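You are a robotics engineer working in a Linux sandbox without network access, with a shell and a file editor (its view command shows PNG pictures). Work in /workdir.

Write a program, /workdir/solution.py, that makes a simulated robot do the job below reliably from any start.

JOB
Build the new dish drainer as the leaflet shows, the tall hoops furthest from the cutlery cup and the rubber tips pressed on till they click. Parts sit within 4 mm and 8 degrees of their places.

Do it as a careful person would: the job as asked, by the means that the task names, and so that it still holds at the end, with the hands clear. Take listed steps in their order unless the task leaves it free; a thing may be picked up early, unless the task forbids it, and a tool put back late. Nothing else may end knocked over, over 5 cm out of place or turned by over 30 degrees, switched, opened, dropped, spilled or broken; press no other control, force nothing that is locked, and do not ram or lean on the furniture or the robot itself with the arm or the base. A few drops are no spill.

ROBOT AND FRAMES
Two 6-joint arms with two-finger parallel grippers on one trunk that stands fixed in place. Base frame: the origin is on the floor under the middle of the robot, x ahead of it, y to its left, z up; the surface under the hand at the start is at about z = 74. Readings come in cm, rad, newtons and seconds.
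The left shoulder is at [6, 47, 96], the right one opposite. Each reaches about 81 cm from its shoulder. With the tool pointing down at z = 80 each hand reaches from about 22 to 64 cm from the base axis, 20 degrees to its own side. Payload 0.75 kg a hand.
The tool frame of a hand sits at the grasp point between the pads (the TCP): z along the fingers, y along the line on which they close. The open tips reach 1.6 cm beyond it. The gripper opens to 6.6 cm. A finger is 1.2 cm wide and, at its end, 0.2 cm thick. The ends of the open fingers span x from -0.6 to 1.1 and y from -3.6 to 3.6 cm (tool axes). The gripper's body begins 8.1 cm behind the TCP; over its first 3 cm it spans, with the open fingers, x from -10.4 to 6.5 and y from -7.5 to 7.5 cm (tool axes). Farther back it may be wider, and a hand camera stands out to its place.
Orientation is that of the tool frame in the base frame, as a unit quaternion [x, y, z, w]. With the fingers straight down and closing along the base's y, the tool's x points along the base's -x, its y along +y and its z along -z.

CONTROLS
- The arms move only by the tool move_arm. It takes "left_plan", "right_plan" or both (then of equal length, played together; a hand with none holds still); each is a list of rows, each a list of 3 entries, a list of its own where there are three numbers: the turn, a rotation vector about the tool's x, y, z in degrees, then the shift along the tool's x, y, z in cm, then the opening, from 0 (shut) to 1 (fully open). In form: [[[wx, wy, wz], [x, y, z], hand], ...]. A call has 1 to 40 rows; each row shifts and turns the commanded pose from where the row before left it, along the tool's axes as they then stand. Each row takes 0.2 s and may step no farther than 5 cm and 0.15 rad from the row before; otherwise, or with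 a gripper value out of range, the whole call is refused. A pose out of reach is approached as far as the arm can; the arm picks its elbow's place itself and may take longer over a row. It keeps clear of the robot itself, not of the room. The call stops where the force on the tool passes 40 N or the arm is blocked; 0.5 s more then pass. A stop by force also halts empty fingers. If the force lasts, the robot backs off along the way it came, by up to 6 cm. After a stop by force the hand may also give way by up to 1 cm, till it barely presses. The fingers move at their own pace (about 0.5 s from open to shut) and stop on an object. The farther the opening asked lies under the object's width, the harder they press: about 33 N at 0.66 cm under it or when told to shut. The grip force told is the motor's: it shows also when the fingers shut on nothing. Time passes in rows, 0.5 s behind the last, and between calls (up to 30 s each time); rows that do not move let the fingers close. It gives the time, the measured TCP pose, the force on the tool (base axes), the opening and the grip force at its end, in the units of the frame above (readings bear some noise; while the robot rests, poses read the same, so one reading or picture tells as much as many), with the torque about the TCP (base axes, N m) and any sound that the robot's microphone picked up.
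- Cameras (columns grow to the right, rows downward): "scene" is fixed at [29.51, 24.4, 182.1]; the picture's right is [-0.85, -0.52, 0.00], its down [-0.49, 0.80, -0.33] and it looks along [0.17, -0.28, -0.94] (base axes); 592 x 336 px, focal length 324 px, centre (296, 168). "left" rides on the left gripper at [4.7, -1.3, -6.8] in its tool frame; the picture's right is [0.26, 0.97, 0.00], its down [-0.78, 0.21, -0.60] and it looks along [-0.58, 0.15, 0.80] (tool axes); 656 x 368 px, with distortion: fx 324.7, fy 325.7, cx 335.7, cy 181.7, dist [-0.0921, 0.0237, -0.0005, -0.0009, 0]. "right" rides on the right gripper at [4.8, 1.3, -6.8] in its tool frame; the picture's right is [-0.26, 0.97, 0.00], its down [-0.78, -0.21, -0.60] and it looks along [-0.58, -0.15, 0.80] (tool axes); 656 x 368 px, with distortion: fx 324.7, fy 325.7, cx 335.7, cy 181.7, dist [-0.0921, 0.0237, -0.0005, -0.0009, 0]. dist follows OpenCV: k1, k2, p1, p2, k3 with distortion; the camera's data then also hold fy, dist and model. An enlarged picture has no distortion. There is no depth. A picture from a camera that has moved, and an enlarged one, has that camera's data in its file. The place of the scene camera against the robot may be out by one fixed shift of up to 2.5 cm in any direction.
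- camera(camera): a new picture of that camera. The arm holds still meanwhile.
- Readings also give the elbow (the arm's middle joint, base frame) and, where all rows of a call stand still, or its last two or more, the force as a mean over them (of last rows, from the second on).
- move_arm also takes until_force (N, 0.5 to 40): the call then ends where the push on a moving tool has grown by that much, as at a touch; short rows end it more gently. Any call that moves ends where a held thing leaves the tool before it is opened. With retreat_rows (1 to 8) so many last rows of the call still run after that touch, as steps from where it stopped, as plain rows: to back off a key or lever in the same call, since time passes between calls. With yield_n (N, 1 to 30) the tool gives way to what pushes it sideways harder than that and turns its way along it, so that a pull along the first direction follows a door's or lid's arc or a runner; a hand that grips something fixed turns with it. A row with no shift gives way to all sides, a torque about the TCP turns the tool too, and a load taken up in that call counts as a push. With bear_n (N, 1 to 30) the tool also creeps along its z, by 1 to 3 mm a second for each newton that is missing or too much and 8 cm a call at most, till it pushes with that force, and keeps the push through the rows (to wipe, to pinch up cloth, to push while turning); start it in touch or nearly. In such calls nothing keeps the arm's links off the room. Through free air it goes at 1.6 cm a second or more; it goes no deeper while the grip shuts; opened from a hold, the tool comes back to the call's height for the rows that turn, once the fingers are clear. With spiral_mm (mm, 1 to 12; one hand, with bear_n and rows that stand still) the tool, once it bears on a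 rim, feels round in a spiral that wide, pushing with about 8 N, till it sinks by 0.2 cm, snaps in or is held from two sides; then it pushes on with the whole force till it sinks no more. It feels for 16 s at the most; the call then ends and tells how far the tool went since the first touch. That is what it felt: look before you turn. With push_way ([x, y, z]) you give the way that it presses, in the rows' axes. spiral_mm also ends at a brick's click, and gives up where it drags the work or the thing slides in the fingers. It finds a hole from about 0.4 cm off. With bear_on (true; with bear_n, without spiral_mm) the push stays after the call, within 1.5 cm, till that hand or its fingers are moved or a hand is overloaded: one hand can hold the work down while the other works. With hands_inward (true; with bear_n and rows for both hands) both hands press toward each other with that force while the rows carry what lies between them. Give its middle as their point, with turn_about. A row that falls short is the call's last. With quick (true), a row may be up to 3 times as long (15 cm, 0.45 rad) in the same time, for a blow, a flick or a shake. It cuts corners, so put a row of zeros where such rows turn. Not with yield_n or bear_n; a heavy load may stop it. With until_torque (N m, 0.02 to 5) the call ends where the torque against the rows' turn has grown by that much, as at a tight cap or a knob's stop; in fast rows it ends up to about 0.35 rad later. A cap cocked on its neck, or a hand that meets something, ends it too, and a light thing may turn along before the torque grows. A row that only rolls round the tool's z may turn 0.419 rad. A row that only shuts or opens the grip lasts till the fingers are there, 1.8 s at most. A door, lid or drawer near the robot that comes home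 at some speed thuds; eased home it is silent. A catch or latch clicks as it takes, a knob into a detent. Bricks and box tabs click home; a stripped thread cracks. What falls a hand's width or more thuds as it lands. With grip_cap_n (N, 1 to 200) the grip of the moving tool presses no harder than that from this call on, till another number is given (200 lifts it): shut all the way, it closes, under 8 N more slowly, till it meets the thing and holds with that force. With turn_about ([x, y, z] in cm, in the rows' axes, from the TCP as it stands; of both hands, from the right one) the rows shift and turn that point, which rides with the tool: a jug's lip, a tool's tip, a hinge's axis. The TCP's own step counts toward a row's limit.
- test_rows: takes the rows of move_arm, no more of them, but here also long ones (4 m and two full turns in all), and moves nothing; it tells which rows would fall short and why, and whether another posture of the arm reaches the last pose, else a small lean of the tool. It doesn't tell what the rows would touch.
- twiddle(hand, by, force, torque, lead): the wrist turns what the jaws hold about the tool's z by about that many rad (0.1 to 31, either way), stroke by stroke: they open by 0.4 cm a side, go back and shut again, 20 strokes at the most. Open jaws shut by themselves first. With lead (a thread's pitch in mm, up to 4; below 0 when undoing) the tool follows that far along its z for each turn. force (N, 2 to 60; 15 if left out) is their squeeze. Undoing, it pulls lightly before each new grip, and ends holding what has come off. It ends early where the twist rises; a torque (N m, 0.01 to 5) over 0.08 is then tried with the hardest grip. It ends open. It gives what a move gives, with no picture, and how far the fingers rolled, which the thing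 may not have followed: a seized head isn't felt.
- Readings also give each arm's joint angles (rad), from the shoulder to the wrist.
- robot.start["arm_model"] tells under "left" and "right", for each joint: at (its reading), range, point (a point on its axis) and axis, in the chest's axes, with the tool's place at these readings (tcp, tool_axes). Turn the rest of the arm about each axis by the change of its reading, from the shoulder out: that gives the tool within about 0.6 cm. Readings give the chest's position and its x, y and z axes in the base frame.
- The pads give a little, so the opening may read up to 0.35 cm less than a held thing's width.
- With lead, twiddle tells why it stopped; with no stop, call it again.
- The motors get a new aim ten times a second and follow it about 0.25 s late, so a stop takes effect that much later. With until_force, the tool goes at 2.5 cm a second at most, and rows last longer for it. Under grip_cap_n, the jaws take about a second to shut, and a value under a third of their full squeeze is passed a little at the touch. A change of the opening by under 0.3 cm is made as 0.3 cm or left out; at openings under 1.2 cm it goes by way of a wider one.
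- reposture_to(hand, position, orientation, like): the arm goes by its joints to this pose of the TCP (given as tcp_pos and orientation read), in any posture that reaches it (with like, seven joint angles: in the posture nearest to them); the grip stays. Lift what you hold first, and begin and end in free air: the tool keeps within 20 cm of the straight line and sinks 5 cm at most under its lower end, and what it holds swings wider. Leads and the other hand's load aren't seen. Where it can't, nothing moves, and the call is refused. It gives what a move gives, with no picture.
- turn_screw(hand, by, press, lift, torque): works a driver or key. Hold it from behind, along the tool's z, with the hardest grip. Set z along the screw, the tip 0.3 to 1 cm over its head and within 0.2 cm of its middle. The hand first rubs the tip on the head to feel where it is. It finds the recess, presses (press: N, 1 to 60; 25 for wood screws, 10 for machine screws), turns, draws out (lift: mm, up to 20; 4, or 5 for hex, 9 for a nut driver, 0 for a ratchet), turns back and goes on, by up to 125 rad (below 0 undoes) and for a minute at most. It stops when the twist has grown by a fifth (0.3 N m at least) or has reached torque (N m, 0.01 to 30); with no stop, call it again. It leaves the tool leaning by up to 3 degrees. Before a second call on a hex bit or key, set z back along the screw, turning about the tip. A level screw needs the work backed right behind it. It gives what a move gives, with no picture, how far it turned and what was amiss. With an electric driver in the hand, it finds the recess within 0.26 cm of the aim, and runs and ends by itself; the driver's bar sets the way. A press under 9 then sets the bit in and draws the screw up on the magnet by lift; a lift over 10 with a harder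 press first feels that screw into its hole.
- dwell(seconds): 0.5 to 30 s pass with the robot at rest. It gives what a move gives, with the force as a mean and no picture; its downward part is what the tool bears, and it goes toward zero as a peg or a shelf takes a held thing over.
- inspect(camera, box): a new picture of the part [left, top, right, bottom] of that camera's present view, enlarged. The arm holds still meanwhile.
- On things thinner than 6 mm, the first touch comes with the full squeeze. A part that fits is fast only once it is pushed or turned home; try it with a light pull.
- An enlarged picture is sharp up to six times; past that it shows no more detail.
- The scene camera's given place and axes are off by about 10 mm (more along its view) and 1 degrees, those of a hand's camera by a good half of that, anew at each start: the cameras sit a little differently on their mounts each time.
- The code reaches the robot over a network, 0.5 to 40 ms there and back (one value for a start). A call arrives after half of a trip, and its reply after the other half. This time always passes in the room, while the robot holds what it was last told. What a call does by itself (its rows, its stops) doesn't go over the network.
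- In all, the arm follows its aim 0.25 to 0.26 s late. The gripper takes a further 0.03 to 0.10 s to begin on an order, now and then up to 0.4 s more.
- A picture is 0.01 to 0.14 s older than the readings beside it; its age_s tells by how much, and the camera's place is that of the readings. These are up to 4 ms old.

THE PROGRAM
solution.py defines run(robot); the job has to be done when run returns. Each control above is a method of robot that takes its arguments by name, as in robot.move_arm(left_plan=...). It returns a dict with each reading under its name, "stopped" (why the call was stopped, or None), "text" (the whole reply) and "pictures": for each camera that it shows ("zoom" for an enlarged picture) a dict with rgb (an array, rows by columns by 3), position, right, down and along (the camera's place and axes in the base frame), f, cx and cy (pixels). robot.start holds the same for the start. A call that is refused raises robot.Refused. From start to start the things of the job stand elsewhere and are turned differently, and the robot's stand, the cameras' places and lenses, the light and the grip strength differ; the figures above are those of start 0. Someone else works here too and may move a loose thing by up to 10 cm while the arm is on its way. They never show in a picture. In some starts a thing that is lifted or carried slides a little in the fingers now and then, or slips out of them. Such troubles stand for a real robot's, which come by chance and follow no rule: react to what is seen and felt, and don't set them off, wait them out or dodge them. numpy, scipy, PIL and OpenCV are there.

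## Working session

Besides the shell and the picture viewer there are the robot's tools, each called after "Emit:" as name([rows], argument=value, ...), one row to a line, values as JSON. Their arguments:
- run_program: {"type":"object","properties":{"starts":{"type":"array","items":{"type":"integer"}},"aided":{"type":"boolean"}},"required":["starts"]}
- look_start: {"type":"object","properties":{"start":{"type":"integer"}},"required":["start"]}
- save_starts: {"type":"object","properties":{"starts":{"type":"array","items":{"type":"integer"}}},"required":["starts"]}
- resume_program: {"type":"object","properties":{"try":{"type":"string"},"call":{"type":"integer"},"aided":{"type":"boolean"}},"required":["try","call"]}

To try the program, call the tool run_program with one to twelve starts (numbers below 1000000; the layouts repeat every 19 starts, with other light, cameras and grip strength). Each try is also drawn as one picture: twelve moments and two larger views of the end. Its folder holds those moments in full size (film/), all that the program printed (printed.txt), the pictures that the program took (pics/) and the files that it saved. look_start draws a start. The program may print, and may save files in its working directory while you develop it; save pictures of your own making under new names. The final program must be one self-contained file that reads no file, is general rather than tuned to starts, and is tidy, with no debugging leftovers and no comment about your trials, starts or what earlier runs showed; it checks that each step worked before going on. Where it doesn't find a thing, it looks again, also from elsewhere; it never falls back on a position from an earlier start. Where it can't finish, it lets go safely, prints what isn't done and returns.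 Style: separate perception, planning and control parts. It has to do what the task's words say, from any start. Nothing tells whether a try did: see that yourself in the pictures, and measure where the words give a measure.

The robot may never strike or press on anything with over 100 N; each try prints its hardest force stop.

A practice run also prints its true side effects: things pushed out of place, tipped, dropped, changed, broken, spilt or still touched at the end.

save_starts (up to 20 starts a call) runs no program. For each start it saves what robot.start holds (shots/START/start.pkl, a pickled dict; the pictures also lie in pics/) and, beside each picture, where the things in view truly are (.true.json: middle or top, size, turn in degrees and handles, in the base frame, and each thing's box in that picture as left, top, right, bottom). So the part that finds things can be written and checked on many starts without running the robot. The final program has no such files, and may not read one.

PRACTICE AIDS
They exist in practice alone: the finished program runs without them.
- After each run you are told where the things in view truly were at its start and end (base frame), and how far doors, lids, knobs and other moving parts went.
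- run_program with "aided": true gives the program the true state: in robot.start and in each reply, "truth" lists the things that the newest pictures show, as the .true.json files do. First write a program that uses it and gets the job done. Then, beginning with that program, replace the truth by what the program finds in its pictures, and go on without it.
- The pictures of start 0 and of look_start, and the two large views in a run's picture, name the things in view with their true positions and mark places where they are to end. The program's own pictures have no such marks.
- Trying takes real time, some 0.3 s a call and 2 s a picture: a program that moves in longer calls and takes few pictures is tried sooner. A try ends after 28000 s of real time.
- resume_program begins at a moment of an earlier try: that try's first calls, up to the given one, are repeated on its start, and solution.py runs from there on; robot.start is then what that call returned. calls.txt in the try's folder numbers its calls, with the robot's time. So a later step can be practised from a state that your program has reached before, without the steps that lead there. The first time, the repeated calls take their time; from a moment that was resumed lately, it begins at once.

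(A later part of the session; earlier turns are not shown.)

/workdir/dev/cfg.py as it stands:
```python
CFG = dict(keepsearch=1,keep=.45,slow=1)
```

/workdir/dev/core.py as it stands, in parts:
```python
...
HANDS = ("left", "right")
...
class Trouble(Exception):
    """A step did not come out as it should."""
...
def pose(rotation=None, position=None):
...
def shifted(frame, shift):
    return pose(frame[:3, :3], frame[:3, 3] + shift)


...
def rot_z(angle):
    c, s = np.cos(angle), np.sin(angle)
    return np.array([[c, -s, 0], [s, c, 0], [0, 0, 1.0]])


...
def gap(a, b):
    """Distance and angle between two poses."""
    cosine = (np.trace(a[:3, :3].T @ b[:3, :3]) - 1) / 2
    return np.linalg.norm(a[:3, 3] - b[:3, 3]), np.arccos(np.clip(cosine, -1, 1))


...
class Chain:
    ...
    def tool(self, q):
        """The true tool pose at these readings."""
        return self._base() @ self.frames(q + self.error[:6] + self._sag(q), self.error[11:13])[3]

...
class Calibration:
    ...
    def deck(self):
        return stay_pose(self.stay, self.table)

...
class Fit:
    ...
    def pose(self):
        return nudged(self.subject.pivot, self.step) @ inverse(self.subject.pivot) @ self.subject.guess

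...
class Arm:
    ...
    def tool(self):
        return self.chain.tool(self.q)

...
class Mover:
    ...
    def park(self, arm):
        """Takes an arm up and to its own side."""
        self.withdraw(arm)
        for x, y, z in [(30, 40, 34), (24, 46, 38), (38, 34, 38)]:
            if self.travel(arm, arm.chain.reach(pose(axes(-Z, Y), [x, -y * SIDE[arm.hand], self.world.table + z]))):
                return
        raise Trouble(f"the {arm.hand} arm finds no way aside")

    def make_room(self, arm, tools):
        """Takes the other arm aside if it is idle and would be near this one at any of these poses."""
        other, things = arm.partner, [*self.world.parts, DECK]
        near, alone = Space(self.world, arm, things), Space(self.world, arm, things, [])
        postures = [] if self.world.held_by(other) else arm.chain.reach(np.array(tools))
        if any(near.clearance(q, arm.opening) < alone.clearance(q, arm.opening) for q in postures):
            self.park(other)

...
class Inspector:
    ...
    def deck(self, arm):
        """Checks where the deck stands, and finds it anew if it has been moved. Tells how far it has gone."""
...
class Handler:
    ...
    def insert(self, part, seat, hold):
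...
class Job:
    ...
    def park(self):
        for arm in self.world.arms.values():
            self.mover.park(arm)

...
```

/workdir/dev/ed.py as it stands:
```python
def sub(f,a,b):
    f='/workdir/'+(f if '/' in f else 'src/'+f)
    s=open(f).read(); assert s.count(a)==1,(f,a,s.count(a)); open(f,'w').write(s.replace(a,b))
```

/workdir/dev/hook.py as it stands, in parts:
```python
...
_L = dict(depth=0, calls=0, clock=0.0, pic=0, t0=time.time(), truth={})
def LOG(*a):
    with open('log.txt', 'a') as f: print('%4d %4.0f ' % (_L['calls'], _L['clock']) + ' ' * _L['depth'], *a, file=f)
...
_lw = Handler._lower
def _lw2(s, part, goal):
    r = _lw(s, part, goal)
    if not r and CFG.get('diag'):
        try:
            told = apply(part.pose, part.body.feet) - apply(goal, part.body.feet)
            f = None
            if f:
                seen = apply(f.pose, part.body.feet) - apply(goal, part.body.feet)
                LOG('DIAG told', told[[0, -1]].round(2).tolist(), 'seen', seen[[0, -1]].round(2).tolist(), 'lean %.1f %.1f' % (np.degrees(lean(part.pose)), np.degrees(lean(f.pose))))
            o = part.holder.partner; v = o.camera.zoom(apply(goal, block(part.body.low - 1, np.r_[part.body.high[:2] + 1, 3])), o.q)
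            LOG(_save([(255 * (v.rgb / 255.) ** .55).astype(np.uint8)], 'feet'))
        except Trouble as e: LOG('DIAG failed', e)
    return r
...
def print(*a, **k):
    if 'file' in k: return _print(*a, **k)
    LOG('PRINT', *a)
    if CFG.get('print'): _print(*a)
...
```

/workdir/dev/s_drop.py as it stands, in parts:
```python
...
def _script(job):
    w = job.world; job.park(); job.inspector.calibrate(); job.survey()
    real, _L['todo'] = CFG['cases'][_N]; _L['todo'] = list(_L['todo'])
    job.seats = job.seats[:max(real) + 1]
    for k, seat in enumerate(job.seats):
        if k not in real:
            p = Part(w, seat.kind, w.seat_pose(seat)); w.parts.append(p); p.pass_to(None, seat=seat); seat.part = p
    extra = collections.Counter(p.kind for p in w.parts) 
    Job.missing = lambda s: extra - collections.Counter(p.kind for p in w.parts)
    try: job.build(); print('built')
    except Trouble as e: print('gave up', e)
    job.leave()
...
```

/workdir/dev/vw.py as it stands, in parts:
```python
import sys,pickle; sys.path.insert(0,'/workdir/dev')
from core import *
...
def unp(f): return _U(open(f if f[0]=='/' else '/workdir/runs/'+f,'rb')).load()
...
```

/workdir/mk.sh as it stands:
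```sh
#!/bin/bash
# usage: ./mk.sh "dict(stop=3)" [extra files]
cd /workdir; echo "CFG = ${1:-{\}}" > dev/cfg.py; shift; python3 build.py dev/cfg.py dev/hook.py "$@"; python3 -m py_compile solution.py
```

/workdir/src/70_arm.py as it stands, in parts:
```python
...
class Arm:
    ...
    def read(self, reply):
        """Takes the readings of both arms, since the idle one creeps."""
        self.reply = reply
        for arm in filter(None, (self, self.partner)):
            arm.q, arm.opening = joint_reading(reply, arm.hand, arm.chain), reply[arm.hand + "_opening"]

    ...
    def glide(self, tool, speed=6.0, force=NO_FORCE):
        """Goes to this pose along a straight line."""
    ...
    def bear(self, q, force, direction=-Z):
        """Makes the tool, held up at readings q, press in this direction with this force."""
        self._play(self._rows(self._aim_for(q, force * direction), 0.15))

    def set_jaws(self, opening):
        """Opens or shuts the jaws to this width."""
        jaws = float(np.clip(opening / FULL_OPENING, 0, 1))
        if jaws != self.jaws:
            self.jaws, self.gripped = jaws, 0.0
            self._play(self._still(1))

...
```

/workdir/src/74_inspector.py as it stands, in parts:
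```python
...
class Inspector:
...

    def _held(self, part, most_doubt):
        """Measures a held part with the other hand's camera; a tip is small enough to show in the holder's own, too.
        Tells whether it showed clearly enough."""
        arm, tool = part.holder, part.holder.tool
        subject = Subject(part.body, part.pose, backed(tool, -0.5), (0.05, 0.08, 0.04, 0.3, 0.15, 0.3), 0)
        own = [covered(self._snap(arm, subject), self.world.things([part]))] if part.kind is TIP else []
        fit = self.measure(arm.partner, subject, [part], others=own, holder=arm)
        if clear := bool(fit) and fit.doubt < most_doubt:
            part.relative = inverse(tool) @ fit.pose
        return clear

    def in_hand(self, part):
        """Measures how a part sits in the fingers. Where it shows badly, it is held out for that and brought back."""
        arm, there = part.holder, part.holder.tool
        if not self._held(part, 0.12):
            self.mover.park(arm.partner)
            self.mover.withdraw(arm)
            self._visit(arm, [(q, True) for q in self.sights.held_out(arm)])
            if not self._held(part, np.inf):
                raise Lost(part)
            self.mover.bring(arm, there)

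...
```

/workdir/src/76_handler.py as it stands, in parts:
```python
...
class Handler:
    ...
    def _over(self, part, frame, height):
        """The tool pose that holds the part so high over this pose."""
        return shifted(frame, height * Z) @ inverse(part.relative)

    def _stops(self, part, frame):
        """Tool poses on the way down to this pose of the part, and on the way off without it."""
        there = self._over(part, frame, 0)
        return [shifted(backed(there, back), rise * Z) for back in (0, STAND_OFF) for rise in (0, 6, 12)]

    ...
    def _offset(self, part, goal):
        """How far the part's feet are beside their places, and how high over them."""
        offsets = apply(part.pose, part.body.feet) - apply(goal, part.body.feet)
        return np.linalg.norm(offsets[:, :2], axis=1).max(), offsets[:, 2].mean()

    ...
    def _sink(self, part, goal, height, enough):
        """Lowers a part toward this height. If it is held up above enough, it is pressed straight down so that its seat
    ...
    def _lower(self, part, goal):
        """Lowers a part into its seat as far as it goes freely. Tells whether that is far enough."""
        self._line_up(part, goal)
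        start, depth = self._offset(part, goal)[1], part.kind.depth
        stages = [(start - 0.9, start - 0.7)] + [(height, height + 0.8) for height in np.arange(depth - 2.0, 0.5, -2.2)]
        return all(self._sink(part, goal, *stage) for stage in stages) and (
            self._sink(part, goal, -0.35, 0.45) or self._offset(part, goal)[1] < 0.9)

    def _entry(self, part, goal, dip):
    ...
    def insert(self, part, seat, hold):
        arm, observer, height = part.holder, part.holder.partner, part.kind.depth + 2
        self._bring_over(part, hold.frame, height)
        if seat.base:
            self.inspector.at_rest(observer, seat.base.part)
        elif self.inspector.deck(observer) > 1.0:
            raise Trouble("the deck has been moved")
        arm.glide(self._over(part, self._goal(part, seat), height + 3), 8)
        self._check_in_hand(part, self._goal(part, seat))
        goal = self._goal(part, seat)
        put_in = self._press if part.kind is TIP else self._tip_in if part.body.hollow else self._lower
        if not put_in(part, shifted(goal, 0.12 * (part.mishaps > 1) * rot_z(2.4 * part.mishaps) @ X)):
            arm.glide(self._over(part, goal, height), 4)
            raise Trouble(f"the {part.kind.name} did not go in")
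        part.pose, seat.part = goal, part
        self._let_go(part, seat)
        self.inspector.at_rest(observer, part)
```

```bash
cd /workdir; awk '/==== seat 7/{f=1} /==== seat 8/{f=0} f' runs/042_start123/log.txt | grep -v "= park\|settle" | cut -c1-190; for s in 107:5 118:9 121:7; do awk "/==== seat ${s#*:} /{f=1} /==== seat $((${s#*:}+1)) /{f=0} f" runs/042_start${s%:*}/log.txt | grep "measure\|bear\|_lower\|line_up" | cut -c1-150; echo; done
```

```text
 487  915  ==== seat 7 low hoop real 479
 487  915  = choose seat low hoop -> low hoop[43.77 24.60 74.43 h179 l0.2] plan 2.6 l(2.2,-0.1,5.9 p52 l29 c0.1) pass r(-2.2,0.1,5.8 p21 l14 c0.2) 
 487  915  > pick low hoop[43.77 24.60 74.43 h179 l0.2] l(2.2,-0.1,5.9 p52 l29 c0.1)
 491  925   = glance low hoop[43.78 24.68 74.48 h178 l0.1] -> True fit q1.00 n79 v1 d0.093 step [-0.1 -0.1  0.3] [-0.02  0.08 -0.  ] 033_glance
 495  929   gripped left 0.49
 496  931  = choose seat low hoop -> low hoop[43.70 24.82 76.96 h179 l0.5] plan 2.5 l(2.2,0.0,5.9 p52 l29 c0.0) pass r(-2.2,0.1,5.8 p21 l14 c0.2) 
 496  931  > hand_over low hoop[43.70 24.82 76.96 h179 l0.5] r(-2.2,0.1,5.8 p21 l14 c0.2)
 502  950    = measure right ->  fit q0.93 n197 v2 d0.046 step [-0.8  0.   3.6] [-0.18 -0.02 -0.02] 034_measure
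 502  950   = in_hand low hoop[41.34 1.58 90.82 h79 l17.1] ->  
 507  959   gripped right 0.42
 509  962  = choose seat low hoop -> low hoop[41.31 1.54 90.68 h79 l17.0] plan 0.7 r(-2.2,0.0,5.7 p21 l15 c0.0) insert r(-2.2,0.0,5.7 p21 l15 c0.2) 
 509  962  > insert low hoop[41.31 1.54 90.68 h79 l17.0] seat low hoop r(-2.2,0.0,5.7 p21 l15 c0.2)
 514  980    = measure left 0.80 1 ->  fit q0.97 n102 v1 d0.048 step [-0.   0.   0.1] [-0.03 -0.01 -0.01] 035_measure
 514  980   = deck left -> 0.05 
 520  997    = measure left ->  fit q0.97 n239 v2 d0.042 step [-0.6  0.6  1.3] [-0.04 -0.03  0.07] 036_measure
 520  997   = in_hand low hoop[49.10 -15.33 81.57 h2 l0.7] ->  
 541 1020    = _line_up low hoop[49.35 -15.22 77.46 h4 l0.2] -> 0.07 
 543 1022   = _lower low hoop[49.61 -15.07 75.39 h3 l0.6] -> True 
 552 1039    = measure left ->  fit q0.96 n333 v3 d0.041 step [ 0.4 -0.   0. ] [0.   0.03 0.  ] 037_measure
 552 1039   = at_rest low hoop[49.44 -13.35 75.56 h3 l28.3] ->  
 552 1039  SEATED low hoop [ 0.2   0.31 -0.24] lean 28.3 turn -0.2
 552 1039  PRINT The low hoop does not sit right.
 552 1039  = choose seat low hoop -> low hoop[49.44 -13.35 75.56 h3 l28.3] plan 0.3 r(0.0,0.1,5.8 p14 l14 c0.0) insert r(0.0,0.1,5.8 p14 l14 c0.1) 
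 552 1039  > pick low hoop[49.44 -13.35 75.56 h3 l28.3] r(0.0,0.1,5.8 p14 l14 c0.0)
 556 1046   = glance low hoop[49.41 -13.42 75.54 h-176 l27.9] -> True fit q0.90 n105 v1 d0.093 step [-0.4 -0.3 -0.3] [ 0.    0.02 -0.01] 038_glance
 563 1053   gripped right 0.28
 565 1057  = choose seat low hoop -> low hoop[49.43 -13.37 84.02 h-176 l28.0] plan 0.3 r(0.1,-0.0,5.9 p15 l15 c0.0) insert r(0.1,-0.0,5.9 p15 l15 c0.0) 
 565 1057  > insert low hoop[49.43 -13.37 84.02 h-176 l28.0] seat low hoop r(0.1,-0.0,5.9 p15 l15 c0.0)
 568 1068    = measure left 0.80 1 ->  fit q0.84 n110 v1 d0.043 step [-0.  -0.   0.1] [ 0.01  0.02 -0.  ] 039_measure
 568 1068   = deck left -> 0.06 
 572 1074    = measure left ->  fit q0.96 n209 v2 d0.039 step [-0.4  0.  -0.3] [ 0.03 -0.   -0.11] 040_measure
 572 1074   = in_hand low hoop[49.11 -15.38 81.95 h4 l0.4] ->  
 583 1088    = _line_up low hoop[49.37 -15.18 77.31 h4 l0.1] -> 0.04 
 585 1091   = _lower low hoop[49.37 -15.06 75.44 h3 l0.1] -> True 
 593 1106    = measure left ->  fit q0.92 n232 v2 d0.056 step [-0.1  0.1 -0.3] [-0.01 -0.02  0.05] 041_measure
 593 1106   = at_rest low hoop[49.34 -15.18 75.48 h3 l0.2] ->  
 593 1106  SEATED low hoop [-0.01 -0.02  0.05] lean 0.2 turn -0.3
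 340  673    = measure right 0.80 1 ->  fit q0.97 n122 v1 d0.039 step [-0.  0. -0.] [ 0.04 -0.01  0.  ] 023_measure
 345  684    = measure right ->  fit q0.99 n272 v2 d0.032 step [-0.3  0.1  0.6] [-0.05 -0.06 -0.05] 024_measure
 351  695    = _line_up tall hoop[43.23 1.24 77.21 h180 l0.1] -> 0.04 
 353  697    bear 4 off [ 0.16  0.03 -0.02] F [-6.9, 9.8, 6.3] turn 0.4
 354  698    bear 7 off [ 0.16  0.06 -0.02] F [-4.2, 4.4, 10.3] turn 0.4
 354  698   = _lower tall hoop[43.47 1.27 76.97 h180 l0.4] -> False 
 360  707    = measure right 0.80 1 ->  fit q1.00 n112 v1 d0.040 step [-0.  0. -0.] [0.01 0.02 0.  ] 025_measure
 365  714    = measure right ->  fit q0.99 n252 v2 d0.034 step [ 2.4  0.1 -0.7] [-0.05  0.   -0.04] 026_measure
 381  733    = _line_up tall hoop[43.24 1.31 77.12 h180 l0.2] -> 0.10 
 383  735   = _lower tall hoop[43.32 0.98 75.45 h180 l0.4] -> True 
 390  748    = measure right ->  fit q0.99 n236 v2 d0.039 step [ 2.3  0.  -0. ] [-0.03 -0.01  0.02] 027_measure

 509  938    = measure right 0.80 1 ->  fit q0.94 n85 v1 d0.055 step [-0.   0.  -0.1] [-0.01  0.01  0.  ] 039_measure
 514  946    = measure right ->  fit q0.99 n199 v2 d0.041 step [ 0.1 -0.9  0.5] [-0.14 -0.01 -0.07] 040_measure
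 545  984    = _line_up low hoop[43.72 -5.59 77.40 h-3 l0.2] -> 0.06 
 547  986    bear 4 off [ 0.17 -0.08 -0.01] F [-2.3, 2.6, 7.9] turn 0.6
 548  987    bear 7 off [ 0.18  0.08 -0.05] F [-7.3, 11.2, 12.9] turn 0.5
 548  987   = _lower low hoop[43.95 -5.42 77.04 h-2 l0.4] -> False 
 553  995    = measure right 0.80 1 ->  fit q0.91 n85 v1 d0.052 step [-0.  -0.  -0.1] [ 0.    0.05 -0.01] 041_measure
 557 1003    = measure right ->  fit q1.00 n175 v2 d0.041 step [ 7.6 -0.2 -2.1] [ 0.01  0.08 -0.04] 042_measure
 578 1028    = _line_up low hoop[43.65 -5.50 77.28 h-3 l0.1] -> 0.11 
 580 1031   = _lower low hoop[43.79 -5.61 75.51 h-2 l0.5] -> True 
 587 1045    = measure right ->  fit q0.99 n205 v2 d0.049 step [ 0.1 -0.2 -0. ] [0.06 0.01 0.02] 043_measure

 413  846    = measure right 0.80 1 ->  fit q0.95 n110 v1 d0.044 step [ 0.   0.  -0.1] [-0.09  0.01  0.01] 033_measure
 418  856    = measure right ->  fit q0.82 n188 v2 d0.051 step [ 1.9 -0.5  1. ] [ 0.07 -0.18 -0.  ] 034_measure
 433  872    = _line_up low hoop[48.33 4.99 77.35 h179 l0.1] -> 0.02 
 435  874    bear 4 off [ 0.07 -0.01 -0.02] F [-6.4, 8.2, 5.6] turn 0.3
 436  875    bear 7 off [ 0.08  0.05 -0.05] F [-7.3, 8.7, 10.0] turn 0.3
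 436  875   = _lower low hoop[48.46 5.05 76.80 h179 l0.3] -> False 
 441  882    = measure right 0.80 1 ->  fit q0.91 n87 v1 d0.051 step [-0.  -0.   0.1] [ 0.01 -0.01 -0.01] 035_measure
 445  890    = measure right ->  fit q0.98 n172 v2 d0.048 step [-3.4  0.2 -1.2] [ 0.07  0.11 -0.11] 036_measure
 471  919    = _line_up low hoop[48.44 5.02 77.27 h180 l0.2] -> 0.10 
 473  922   = _lower low hoop[48.38 4.93 75.37 h179 l0.1] -> True 
 480  940    = measure right ->  fit q0.99 n219 v2 d0.047 step [ 0.  0. -0.] [-0.02  0.03 -0.01] 037_measure
```

```bash
cd /workdir; awk '/==== seat 8/{f=1} /==== seat 9/{f=0} f' runs/042_start119/log.txt | grep -v "= park" | cut -c1-150 | head -12; sed -n '449,453p' runs/042_start119/calls.txt; grep -o "\[\[.*" runs/042_start119/log.txt | head -2; grep -l "left the tool\|lost what it held" runs/0[234]*/log.txt; awk '/==== seat 8/{f=1} /==== seat 9/{f=0} f' runs/042_start107/log.txt | grep "measure\|in_hand\|gripped" | cut -c1-150; python3 - <<'E'
import sys; sys.path.insert(0,'/workdir/dev')
from vw import *
j=unp('042_start119/state/'+[f for f in __import__('os').listdir('/workdir/runs/042_start119/state') if f.startswith('08')][0])
import re
l=[x for x in open('/workdir/runs/042_start119/log.txt') if 'left the tool' in x and '[[' in x][0]
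q=eval(l[l.index('[['):])[0]; print(j.world.arms['left'].chain.tool(np.delete(q,2))[:3,3])
E
```

```text
 440  796  ==== seat 8 low hoop real 421
 440  796  = choose seat low hoop -> low hoop[50.19 35.73 74.50 h-179 l0.1] plan 0.7 l(2.4,0.0,6.4 p14 l0 c0.0) insert l(2.4,0.0,6.4 p14 l0 c0.1) 
 440  796  > pick low hoop[50.19 35.73 74.50 h-179 l0.1] l(2.4,0.0,6.4 p14 l0 c0.0)
 445  806   = glance low hoop[50.20 35.71 74.50 h0 l0.1] -> True fit q1.00 n48 v1 d0.143 step [ 0.1 -0.1  0.1] [ 0.   -0.02 -0.  ] 035_glance
 448  808   = settle 0.10 -> 0.03 
 449  810   = settle 0.12 -> 0.09 
 450  811   gripped left 0.48
 451  814   !! move_arm stopped in row 8 (left hand): the held thing left the tool; the commanded pose is now the measured one stopped in row 8 (left 
 451  814  X pick the left arm stopped: stopped in row 8 (left hand): the held thing left the tool; the commanded pose is now the measured one 
 451  814  PRINT Looking again, as the left arm stopped: stopped in row 8 (left hand): the held thing left the tool; the commanded pose is now the mea
 451  814  > recover low hoop[50.34 35.67 76.91 h0 l0.2] False
 452  816   > find_anew low hoop[50.36 35.67 76.89 h0 l0.2]
449 810.0 s move_arm
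450 811.4 s move_arm
451 814.1 s move_arm
452 815.6 s dwell
453 816.9 s move_arm
[[0.201, 0.782, 0.0, 1.14, 0.096, 1.489, 0.171], [0.689, -0.101, 0.0, 2.225, 0.826, 0.623, -0.068]]
runs/036_start74/log.txt
runs/037_start76/log.txt
runs/037_start78/log.txt
runs/037_start79/log.txt
runs/037_start80/log.txt
runs/037_start82/log.txt
runs/037_start84/log.txt
runs/037_start86/log.txt
runs/042_start119/log.txt
 466  881   gripped left 0.49
 471  896    = measure right 0.80 1 ->  fit q0.94 n93 v1 d0.043 step [-0.   0.  -0.1] [ 0.04  0.02 -0.  ] 037_measure
 476  902    = measure right ->  fit q0.97 n148 v2 d0.057 step [  1.7 -16.    1.5] [-0.33  0.15  0.31] 038_measure
 476  902   = in_hand low hoop[41.42 -6.39 81.00 h179 l16.0] ->  
 483  909    = measure right 0.80 1 ->  fit q0.88 n88 v1 d0.041 step [-0.  0.  0.] [ 0.04  0.02 -0.  ] 039_measure
 488  918    = measure right ->  fit q1.00 n189 v2 d0.047 step [ 0.4 -0.6  0.2] [ 0.07  0.1  -0.02] 040_measure
 488  918   = in_hand low hoop[43.06 -6.43 81.63 h180 l1.0] ->  
 508  946    = measure right ->  fit q0.97 n201 v2 d0.059 step [-0.1  0.  -0.1] [-0.05  0.04  0.02] 041_measure
[53.01 35.63 83.71]
```

```bash
cd /workdir; python3 - <<'E'
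import sys,re; sys.path.insert(0,'dev')
from ed import sub
sub('70_arm.py','''    def set_jaws(self, opening):''','''    def relax(self):
        """Takes the strain out of the joints, so that the tool neither presses nor creeps."""
        self.way[:] = 0
        self.bear(self.q, 0)

    def set_jaws(self, opening):''')
s=open('src/74_inspector.py').read().replace('def _held(','def held(').replace('self._held(','self.held('); open('src/74_inspector.py','w').write(s)
sub('76_handler.py','''        """Lowers a part into its seat as far as it goes freely. Tells whether that is far enough."""''','''        """Lowers a part into its seat as far as it goes freely. Tells whether it is in, and has not swung past it."""''')
sub('76_handler.py','''        return all(self._sink(part, goal, *stage) for stage in stages) and (
            self._sink(part, goal, -0.35, 0.45) or self._offset(part, goal)[1] < 0.9)
''','''        if not all(self._sink(part, goal, *stage) for stage in stages):
            return False
        self._sink(part, goal, -0.35, 0.45)
        part.holder.relax()
        self.inspector.held(part, 0.2)
        self.mover.make_room(part.holder, self._stops(part, goal))
        aside, height = self._offset(part, goal)
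        return aside < 0.7 and height < 0.9
''')
sub('76_handler.py','''            arm.glide(self._over(part, goal, height), 4)
            raise Trouble(f"the {part.kind.name} did not go in")''','''            arm.glide(shifted(arm.tool, (height - self._offset(part, goal)[1]) * Z), 4)
            raise Trouble(f"the {part.kind.name} did not go in")''')
sub('dev/hook.py',"""    r = _lw(s, part, goal)
""","""    r = _lw(s, part, goal)
    LOG('LOWERED', part.kind.name, r, '%.2f %.2f' % s._offset(part, goal))
""")
E
sed -n '/^class Search/,$p' src/46_search.py
```

```text
class Search:
    """Finds parts in a box by how surely their materials fill its cells in several views at once."""

    CELL = 0.35
    CONTRAST = {"black": 1.0, "beech": 0.5, "teal": 0.7}

    def __init__(self, views, low, high, table):
        self.views, self.low, self.table = views, np.asarray(low, float), table
        self.random = np.random.default_rng(0)
        cells = np.stack(np.meshgrid(*map(np.arange, low, high, [self.CELL] * 3), indexing="ij"), axis=-1)
        self.pixels = [view.project(cells).astype(np.float32) for view in views]
        self.scales = [view.focal[0] / np.linalg.norm(cells.mean(axis=(0, 1, 2)) - view.pose[:3, 3]) for view in views]

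    def _filling(self, material, width):
        """From 0 to 1 for each cell: how surely it lies in a thing of this material that is no wider than width."""
        sums = 0
        for view, pixels, scale in zip(self.views, self.pixels, self.scales):
            hidden = (view.cover[..., 1] >= 0) & (view.cover[..., 1] != MATERIALS.index("deck"))
            free = 1 - cv2.dilate(hidden.astype(np.uint8), np.ones((5, 5))).astype(np.float32)
            free[[0, -1]] = free[:, [0, -1]] = 0
            tone = cv2.GaussianBlur(view.tone(material), (0, 0), 0.8)
            rise = cv2.morphologyEx(tone, cv2.MORPH_TOPHAT, np.ones((int(width * scale) | 1,) * 2))
            sums = sums + sample(np.dstack([np.clip(rise / self.CONTRAST[material] * 1.5 - 0.5, 0, 1) * free, free]), pixels)
        return sums[..., 0] / (sums[..., 1] + 0.7)

    def _scores(self, fillings, body, turns, places):
        total = 0
        for material, points in body.core.items():
            cells = ((points @ turns.swapaxes(1, 2) + (places - self.low)[:, None]) / self.CELL + 1.5).astype(int)
            filling = fillings[material]
            total = total + filling.take(np.ravel_multi_index(cells.T, filling.shape, mode="clip")).sum(axis=0)
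        return total / sum(map(len, body.core.values()))

    def _proposals(self, body, upright):
        """Poses at which the body is well filled, the best first."""
        width = 3.0 * np.sort(body.high - body.low)[0] + 1.5 if len(body.pieces) > 1 else 1.8 * np.median(body.high - body.low)
        fillings = {material: np.pad(self._filling(material, width), 1) for material in body.core}
        material, points = max(body.core.items(), key=lambda item: len(item[1]))
        seeds = (np.argwhere(fillings[material] > 0.4) - 1) * self.CELL + self.low
        if not len(seeds):
            return []
        random, count = self.random, 60000
        turns = Rotation.from_rotvec(np.outer(random.uniform(-np.pi, np.pi, count), Z))
        if not upright:
            rests = Rotation.from_rotvec(np.array([0 * X, X, -X, Y, -Y, 2 * X]) * np.pi / 2)[random.integers(6, size=count)]
            turns = turns * Rotation.from_rotvec(random.normal(size=(count, 3)) * random.uniform(0, 0.8, (count, 1)) ** 2) * rests
        turns = turns.as_matrix()
        places = random.choice(seeds, count) - np.einsum("nij,nj->ni", turns, random.choice(points, count))
        free = np.array([0, 0, 1, 1, 1, 0] if upright else [1] * 6)
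        if upright:
            places[:, 2] = self.table + TRAY_FLOOR
        scores = self._scores(fillings, body, turns, places)
        best = spread_out(places + turns @ body.middle, scores, 600)
        turns, places, scores = turns[best], places[best], scores[best]
        for size in np.geomspace(0.6, 0.1, 60):
            steps = random.normal(size=(len(best), 6)) * free * np.repeat([0.2, 1], 3) * size
            new_turns = Rotation.from_rotvec(steps[:, :3]).as_matrix() @ turns
            new_places = places + steps[:, 3:] + (turns - new_turns) @ body.middle
            new_scores = self._scores(fillings, body, new_turns, new_places)
            better = new_scores > scores
            turns[better], places[better], scores[better] = new_turns[better], new_places[better], new_scores[better]
        middles, chosen = places + turns @ body.middle, []
        for k in np.argsort(-scores):
            near = np.linalg.norm(middles[chosen] - middles[k], axis=1) < 1.5
            if scores[k] > 0.3 and not np.any(near & (turns[chosen, :, 2] @ turns[k, :, 2] > 0.8)):
                chosen.append(k)
        return [pose(turns[k], places[k]) for k in chosen]

    def stand(self, points, around, things):
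        """The level pose near around at which these points are best filled with black, apart from known things."""
        for view in self.views:
            covered(view, things)
        reach, best = round(12 / self.CELL), (-np.inf, around)
        filling = np.pad(self._filling("black", 3.0), [(2 * reach, 2 * reach)] * 2 + [(0, 0)])
        for turn in np.radians(np.arange(-30, 31)):
            frame = around @ pose(rot_z(turn))
            cells = ((apply(frame, points) - self.low) / self.CELL + 0.5).astype(int) + [reach, reach, 0]
            scores = sum(filling[x:x + 2 * reach + 1, y:y + 2 * reach + 1, z] for x, y, z in cells)
            if scores.max() > best[0]:
                cell = np.unravel_index(scores.argmax(), scores.shape)
                best = (scores.max(), shifted(frame, np.r_[np.subtract(cell, reach) * self.CELL, 0]))
        return best[1]

    def _fit(self, kind, guess, upright):
        """The fit of a part near this guess. One that is partly right is taken as the next guess."""
        body, best = kind.body, None
        for _ in range(4):
            if upright:
                subject = Subject(body, guess, guess, (0.03, 0.03, 0.1, 0.4, 0.4, 0.1), guess[2, 3] + holder_height(kind))
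            else:
                subject = Subject(body, guess, guess @ pose(None, body.middle), (min(1 / body.size, 0.3),) * 3 + (0.4,) * 3, 0)
            fit = Fit(self.views, subject)
            if best and fit.quality < best.quality + 0.02:
                break
            best, guess = fit, fit.pose
            if not 0.2 < fit.quality < 0.8:
                break
        return best

    def find(self, kind, most, things, upright):
        """The poses of up to so many parts of this kind, apart from these known (body, pose) pairs."""
        for view in self.views:
            covered(view, things)
        body, found = kind.body, []
        guesses = self._proposals(body, True)[:2 * most + 6] + ([] if upright else self._proposals(body, False)[:2 * most + 20])
        fits = [self._fit(kind, guess, upright) for guess in guesses]
        ratings = {fit: fit.quality * (min(fit.evenness / 0.6, 1) if kind is POST else 1) for fit in fits if fit.quality}
        for fit in sorted(ratings, key=lambda fit: -ratings[fit] - 0.05 * body.hollow * fit.pose[2, 2]):
            core = apply(fit.pose, np.vstack(list(body.core.values())))
            taken = np.any([other.distances(apply(inverse(frame), core)) < 0
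                            for other, frame in things + [(body, frame) for frame in found]], axis=0)
            if ratings[fit] > (0.72 if fallen(fit.pose) else 0.53) and fit.doubt < 0.4 and taken.mean() < 0.1:
                found.append(fit.pose)
        return found[:most]
```

```bash
cd /workdir; for f in runs/03[1268]_*/log.txt runs/042_*/log.txt; do a=$(grep -h "not where it was\|deck has been moved" $f | grep PRINT | head -3 | awk '{printf "%s:%s%s ",$1,$8,$9}'); c=$(grep -h " cal " $f | head -1 | awk '{print $4}' | tr -cd '01' | wc -c); z=$(grep -h " cal " $f | head -1| awk '{print $4}' | grep -c 000); echo "$(echo $f | cut -d/ -f2 | sed s/_start/:/) cal$c/$z $a"; done | awk 'NF>2 || $2!~/\/0$/' | column -c 200
```

```text
bash: column: command not found
```

```bash
cd /workdir; for f in runs/03[168]_*/log.txt runs/042_*/log.txt; do a=$(grep -h "not where it was\|deck has been moved" $f | grep PRINT | head -3 | awk '{printf "%s:%s ",$1,$8}'); c=$(grep -h " cal " $f | head -1 | awk '{print $4}' | tr -cd '01' | wc -c);  echo -n "$(echo $f | cut -d/ -f2 | sed s/_start/:/) c$c $a| "; done; echo; cat dev/s_hover.py | head -3; ls runs/042_start119/state
```

```text
031:19 c38 | 031:20 c35 1120:cup | 031:21 c40 | 031:22 c36 | 031:25 c36 | 031:26 c37 | 031:27 c39 | 031:28 c38 | 036:67 c38 | 036:68 c37 981:sponge | 036:69 c37 934:cup | 036:70 c39 | 036:71 c33 | 036:72 c33 | 036:73 c36 | 036:74 c37 | 038:100 c35 | 038:102 c39 | 038:104 c37 | 038:91 c36 | 038:93 c37 | 038:94 c34 | 038:96 c38 932:tip | 038:99 c37 1028:post | 042:107 c36 | 042:110 c36 | 042:111 c36 | 042:115 c37 716:tip | 042:118 c37 887:tip | 042:119 c33 | 042:121 c39 | 042:123 c35 | 
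_N = int(os.getcwd().split('start')[-1])
CFG['state'] = CFG['states'][_N]
def _tr(name, near):
00_97.pkl
01_128.pkl
02_202.pkl
03_247.pkl
04_280.pkl
05_313.pkl
06_361.pkl
07_396.pkl
08_440.pkl
09_505.pkl
10_551.pkl
11_602.pkl
12_656.pkl
13_694.pkl
14_747.pkl
15_792.pkl
16_843.pkl
17_886.pkl
18_936.pkl
```

```bash
cd /workdir; python3 - <<'E'
import sys,re; sys.path.insert(0,'dev')
from ed import sub
sub('dev/s_drop.py',"""    real, _L['todo']""","""    for k in range(CFG.get('decktests', 0)):
        true = w.deck; a = _R.uniform(0, 6.3); d = _R.uniform(3, 10); t = _R.uniform(-.35, .35)
        w.deck = shifted(true, d * np.array([np.cos(a), np.sin(a), 0])) @ pose(rot_z(t))
        try: job.inspector.deck(w.arms[HANDS[k % 2]]); LOG('DECKTEST %.1f %.0f' % (d, np.degrees(t)), '-> %.2f %.2f' % (gap(true, w.deck)[0], np.degrees(gap(true, w.deck)[1])))
        except Trouble as e: LOG('DECKTEST %.1f %.0f FAILED' % (d, np.degrees(t)), e)
        w.deck = true; job.park()
    real, _L['todo']""")
E
./mk.sh "dict(keepsearch=1,keep=.45,decktests=2,cases={124:([0,1],[0,1]),125:([2,3],[2,3]),127:([6,7],[6,7]),128:([10,11],[10,11]),133:([10,11,13,14],[13,14]),135:([16,17],[16,17]),136:([17,18],[18]),139:([2,6,10],[2,6,10])})" dev/s_drop.py
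```

```text
(no output)
```

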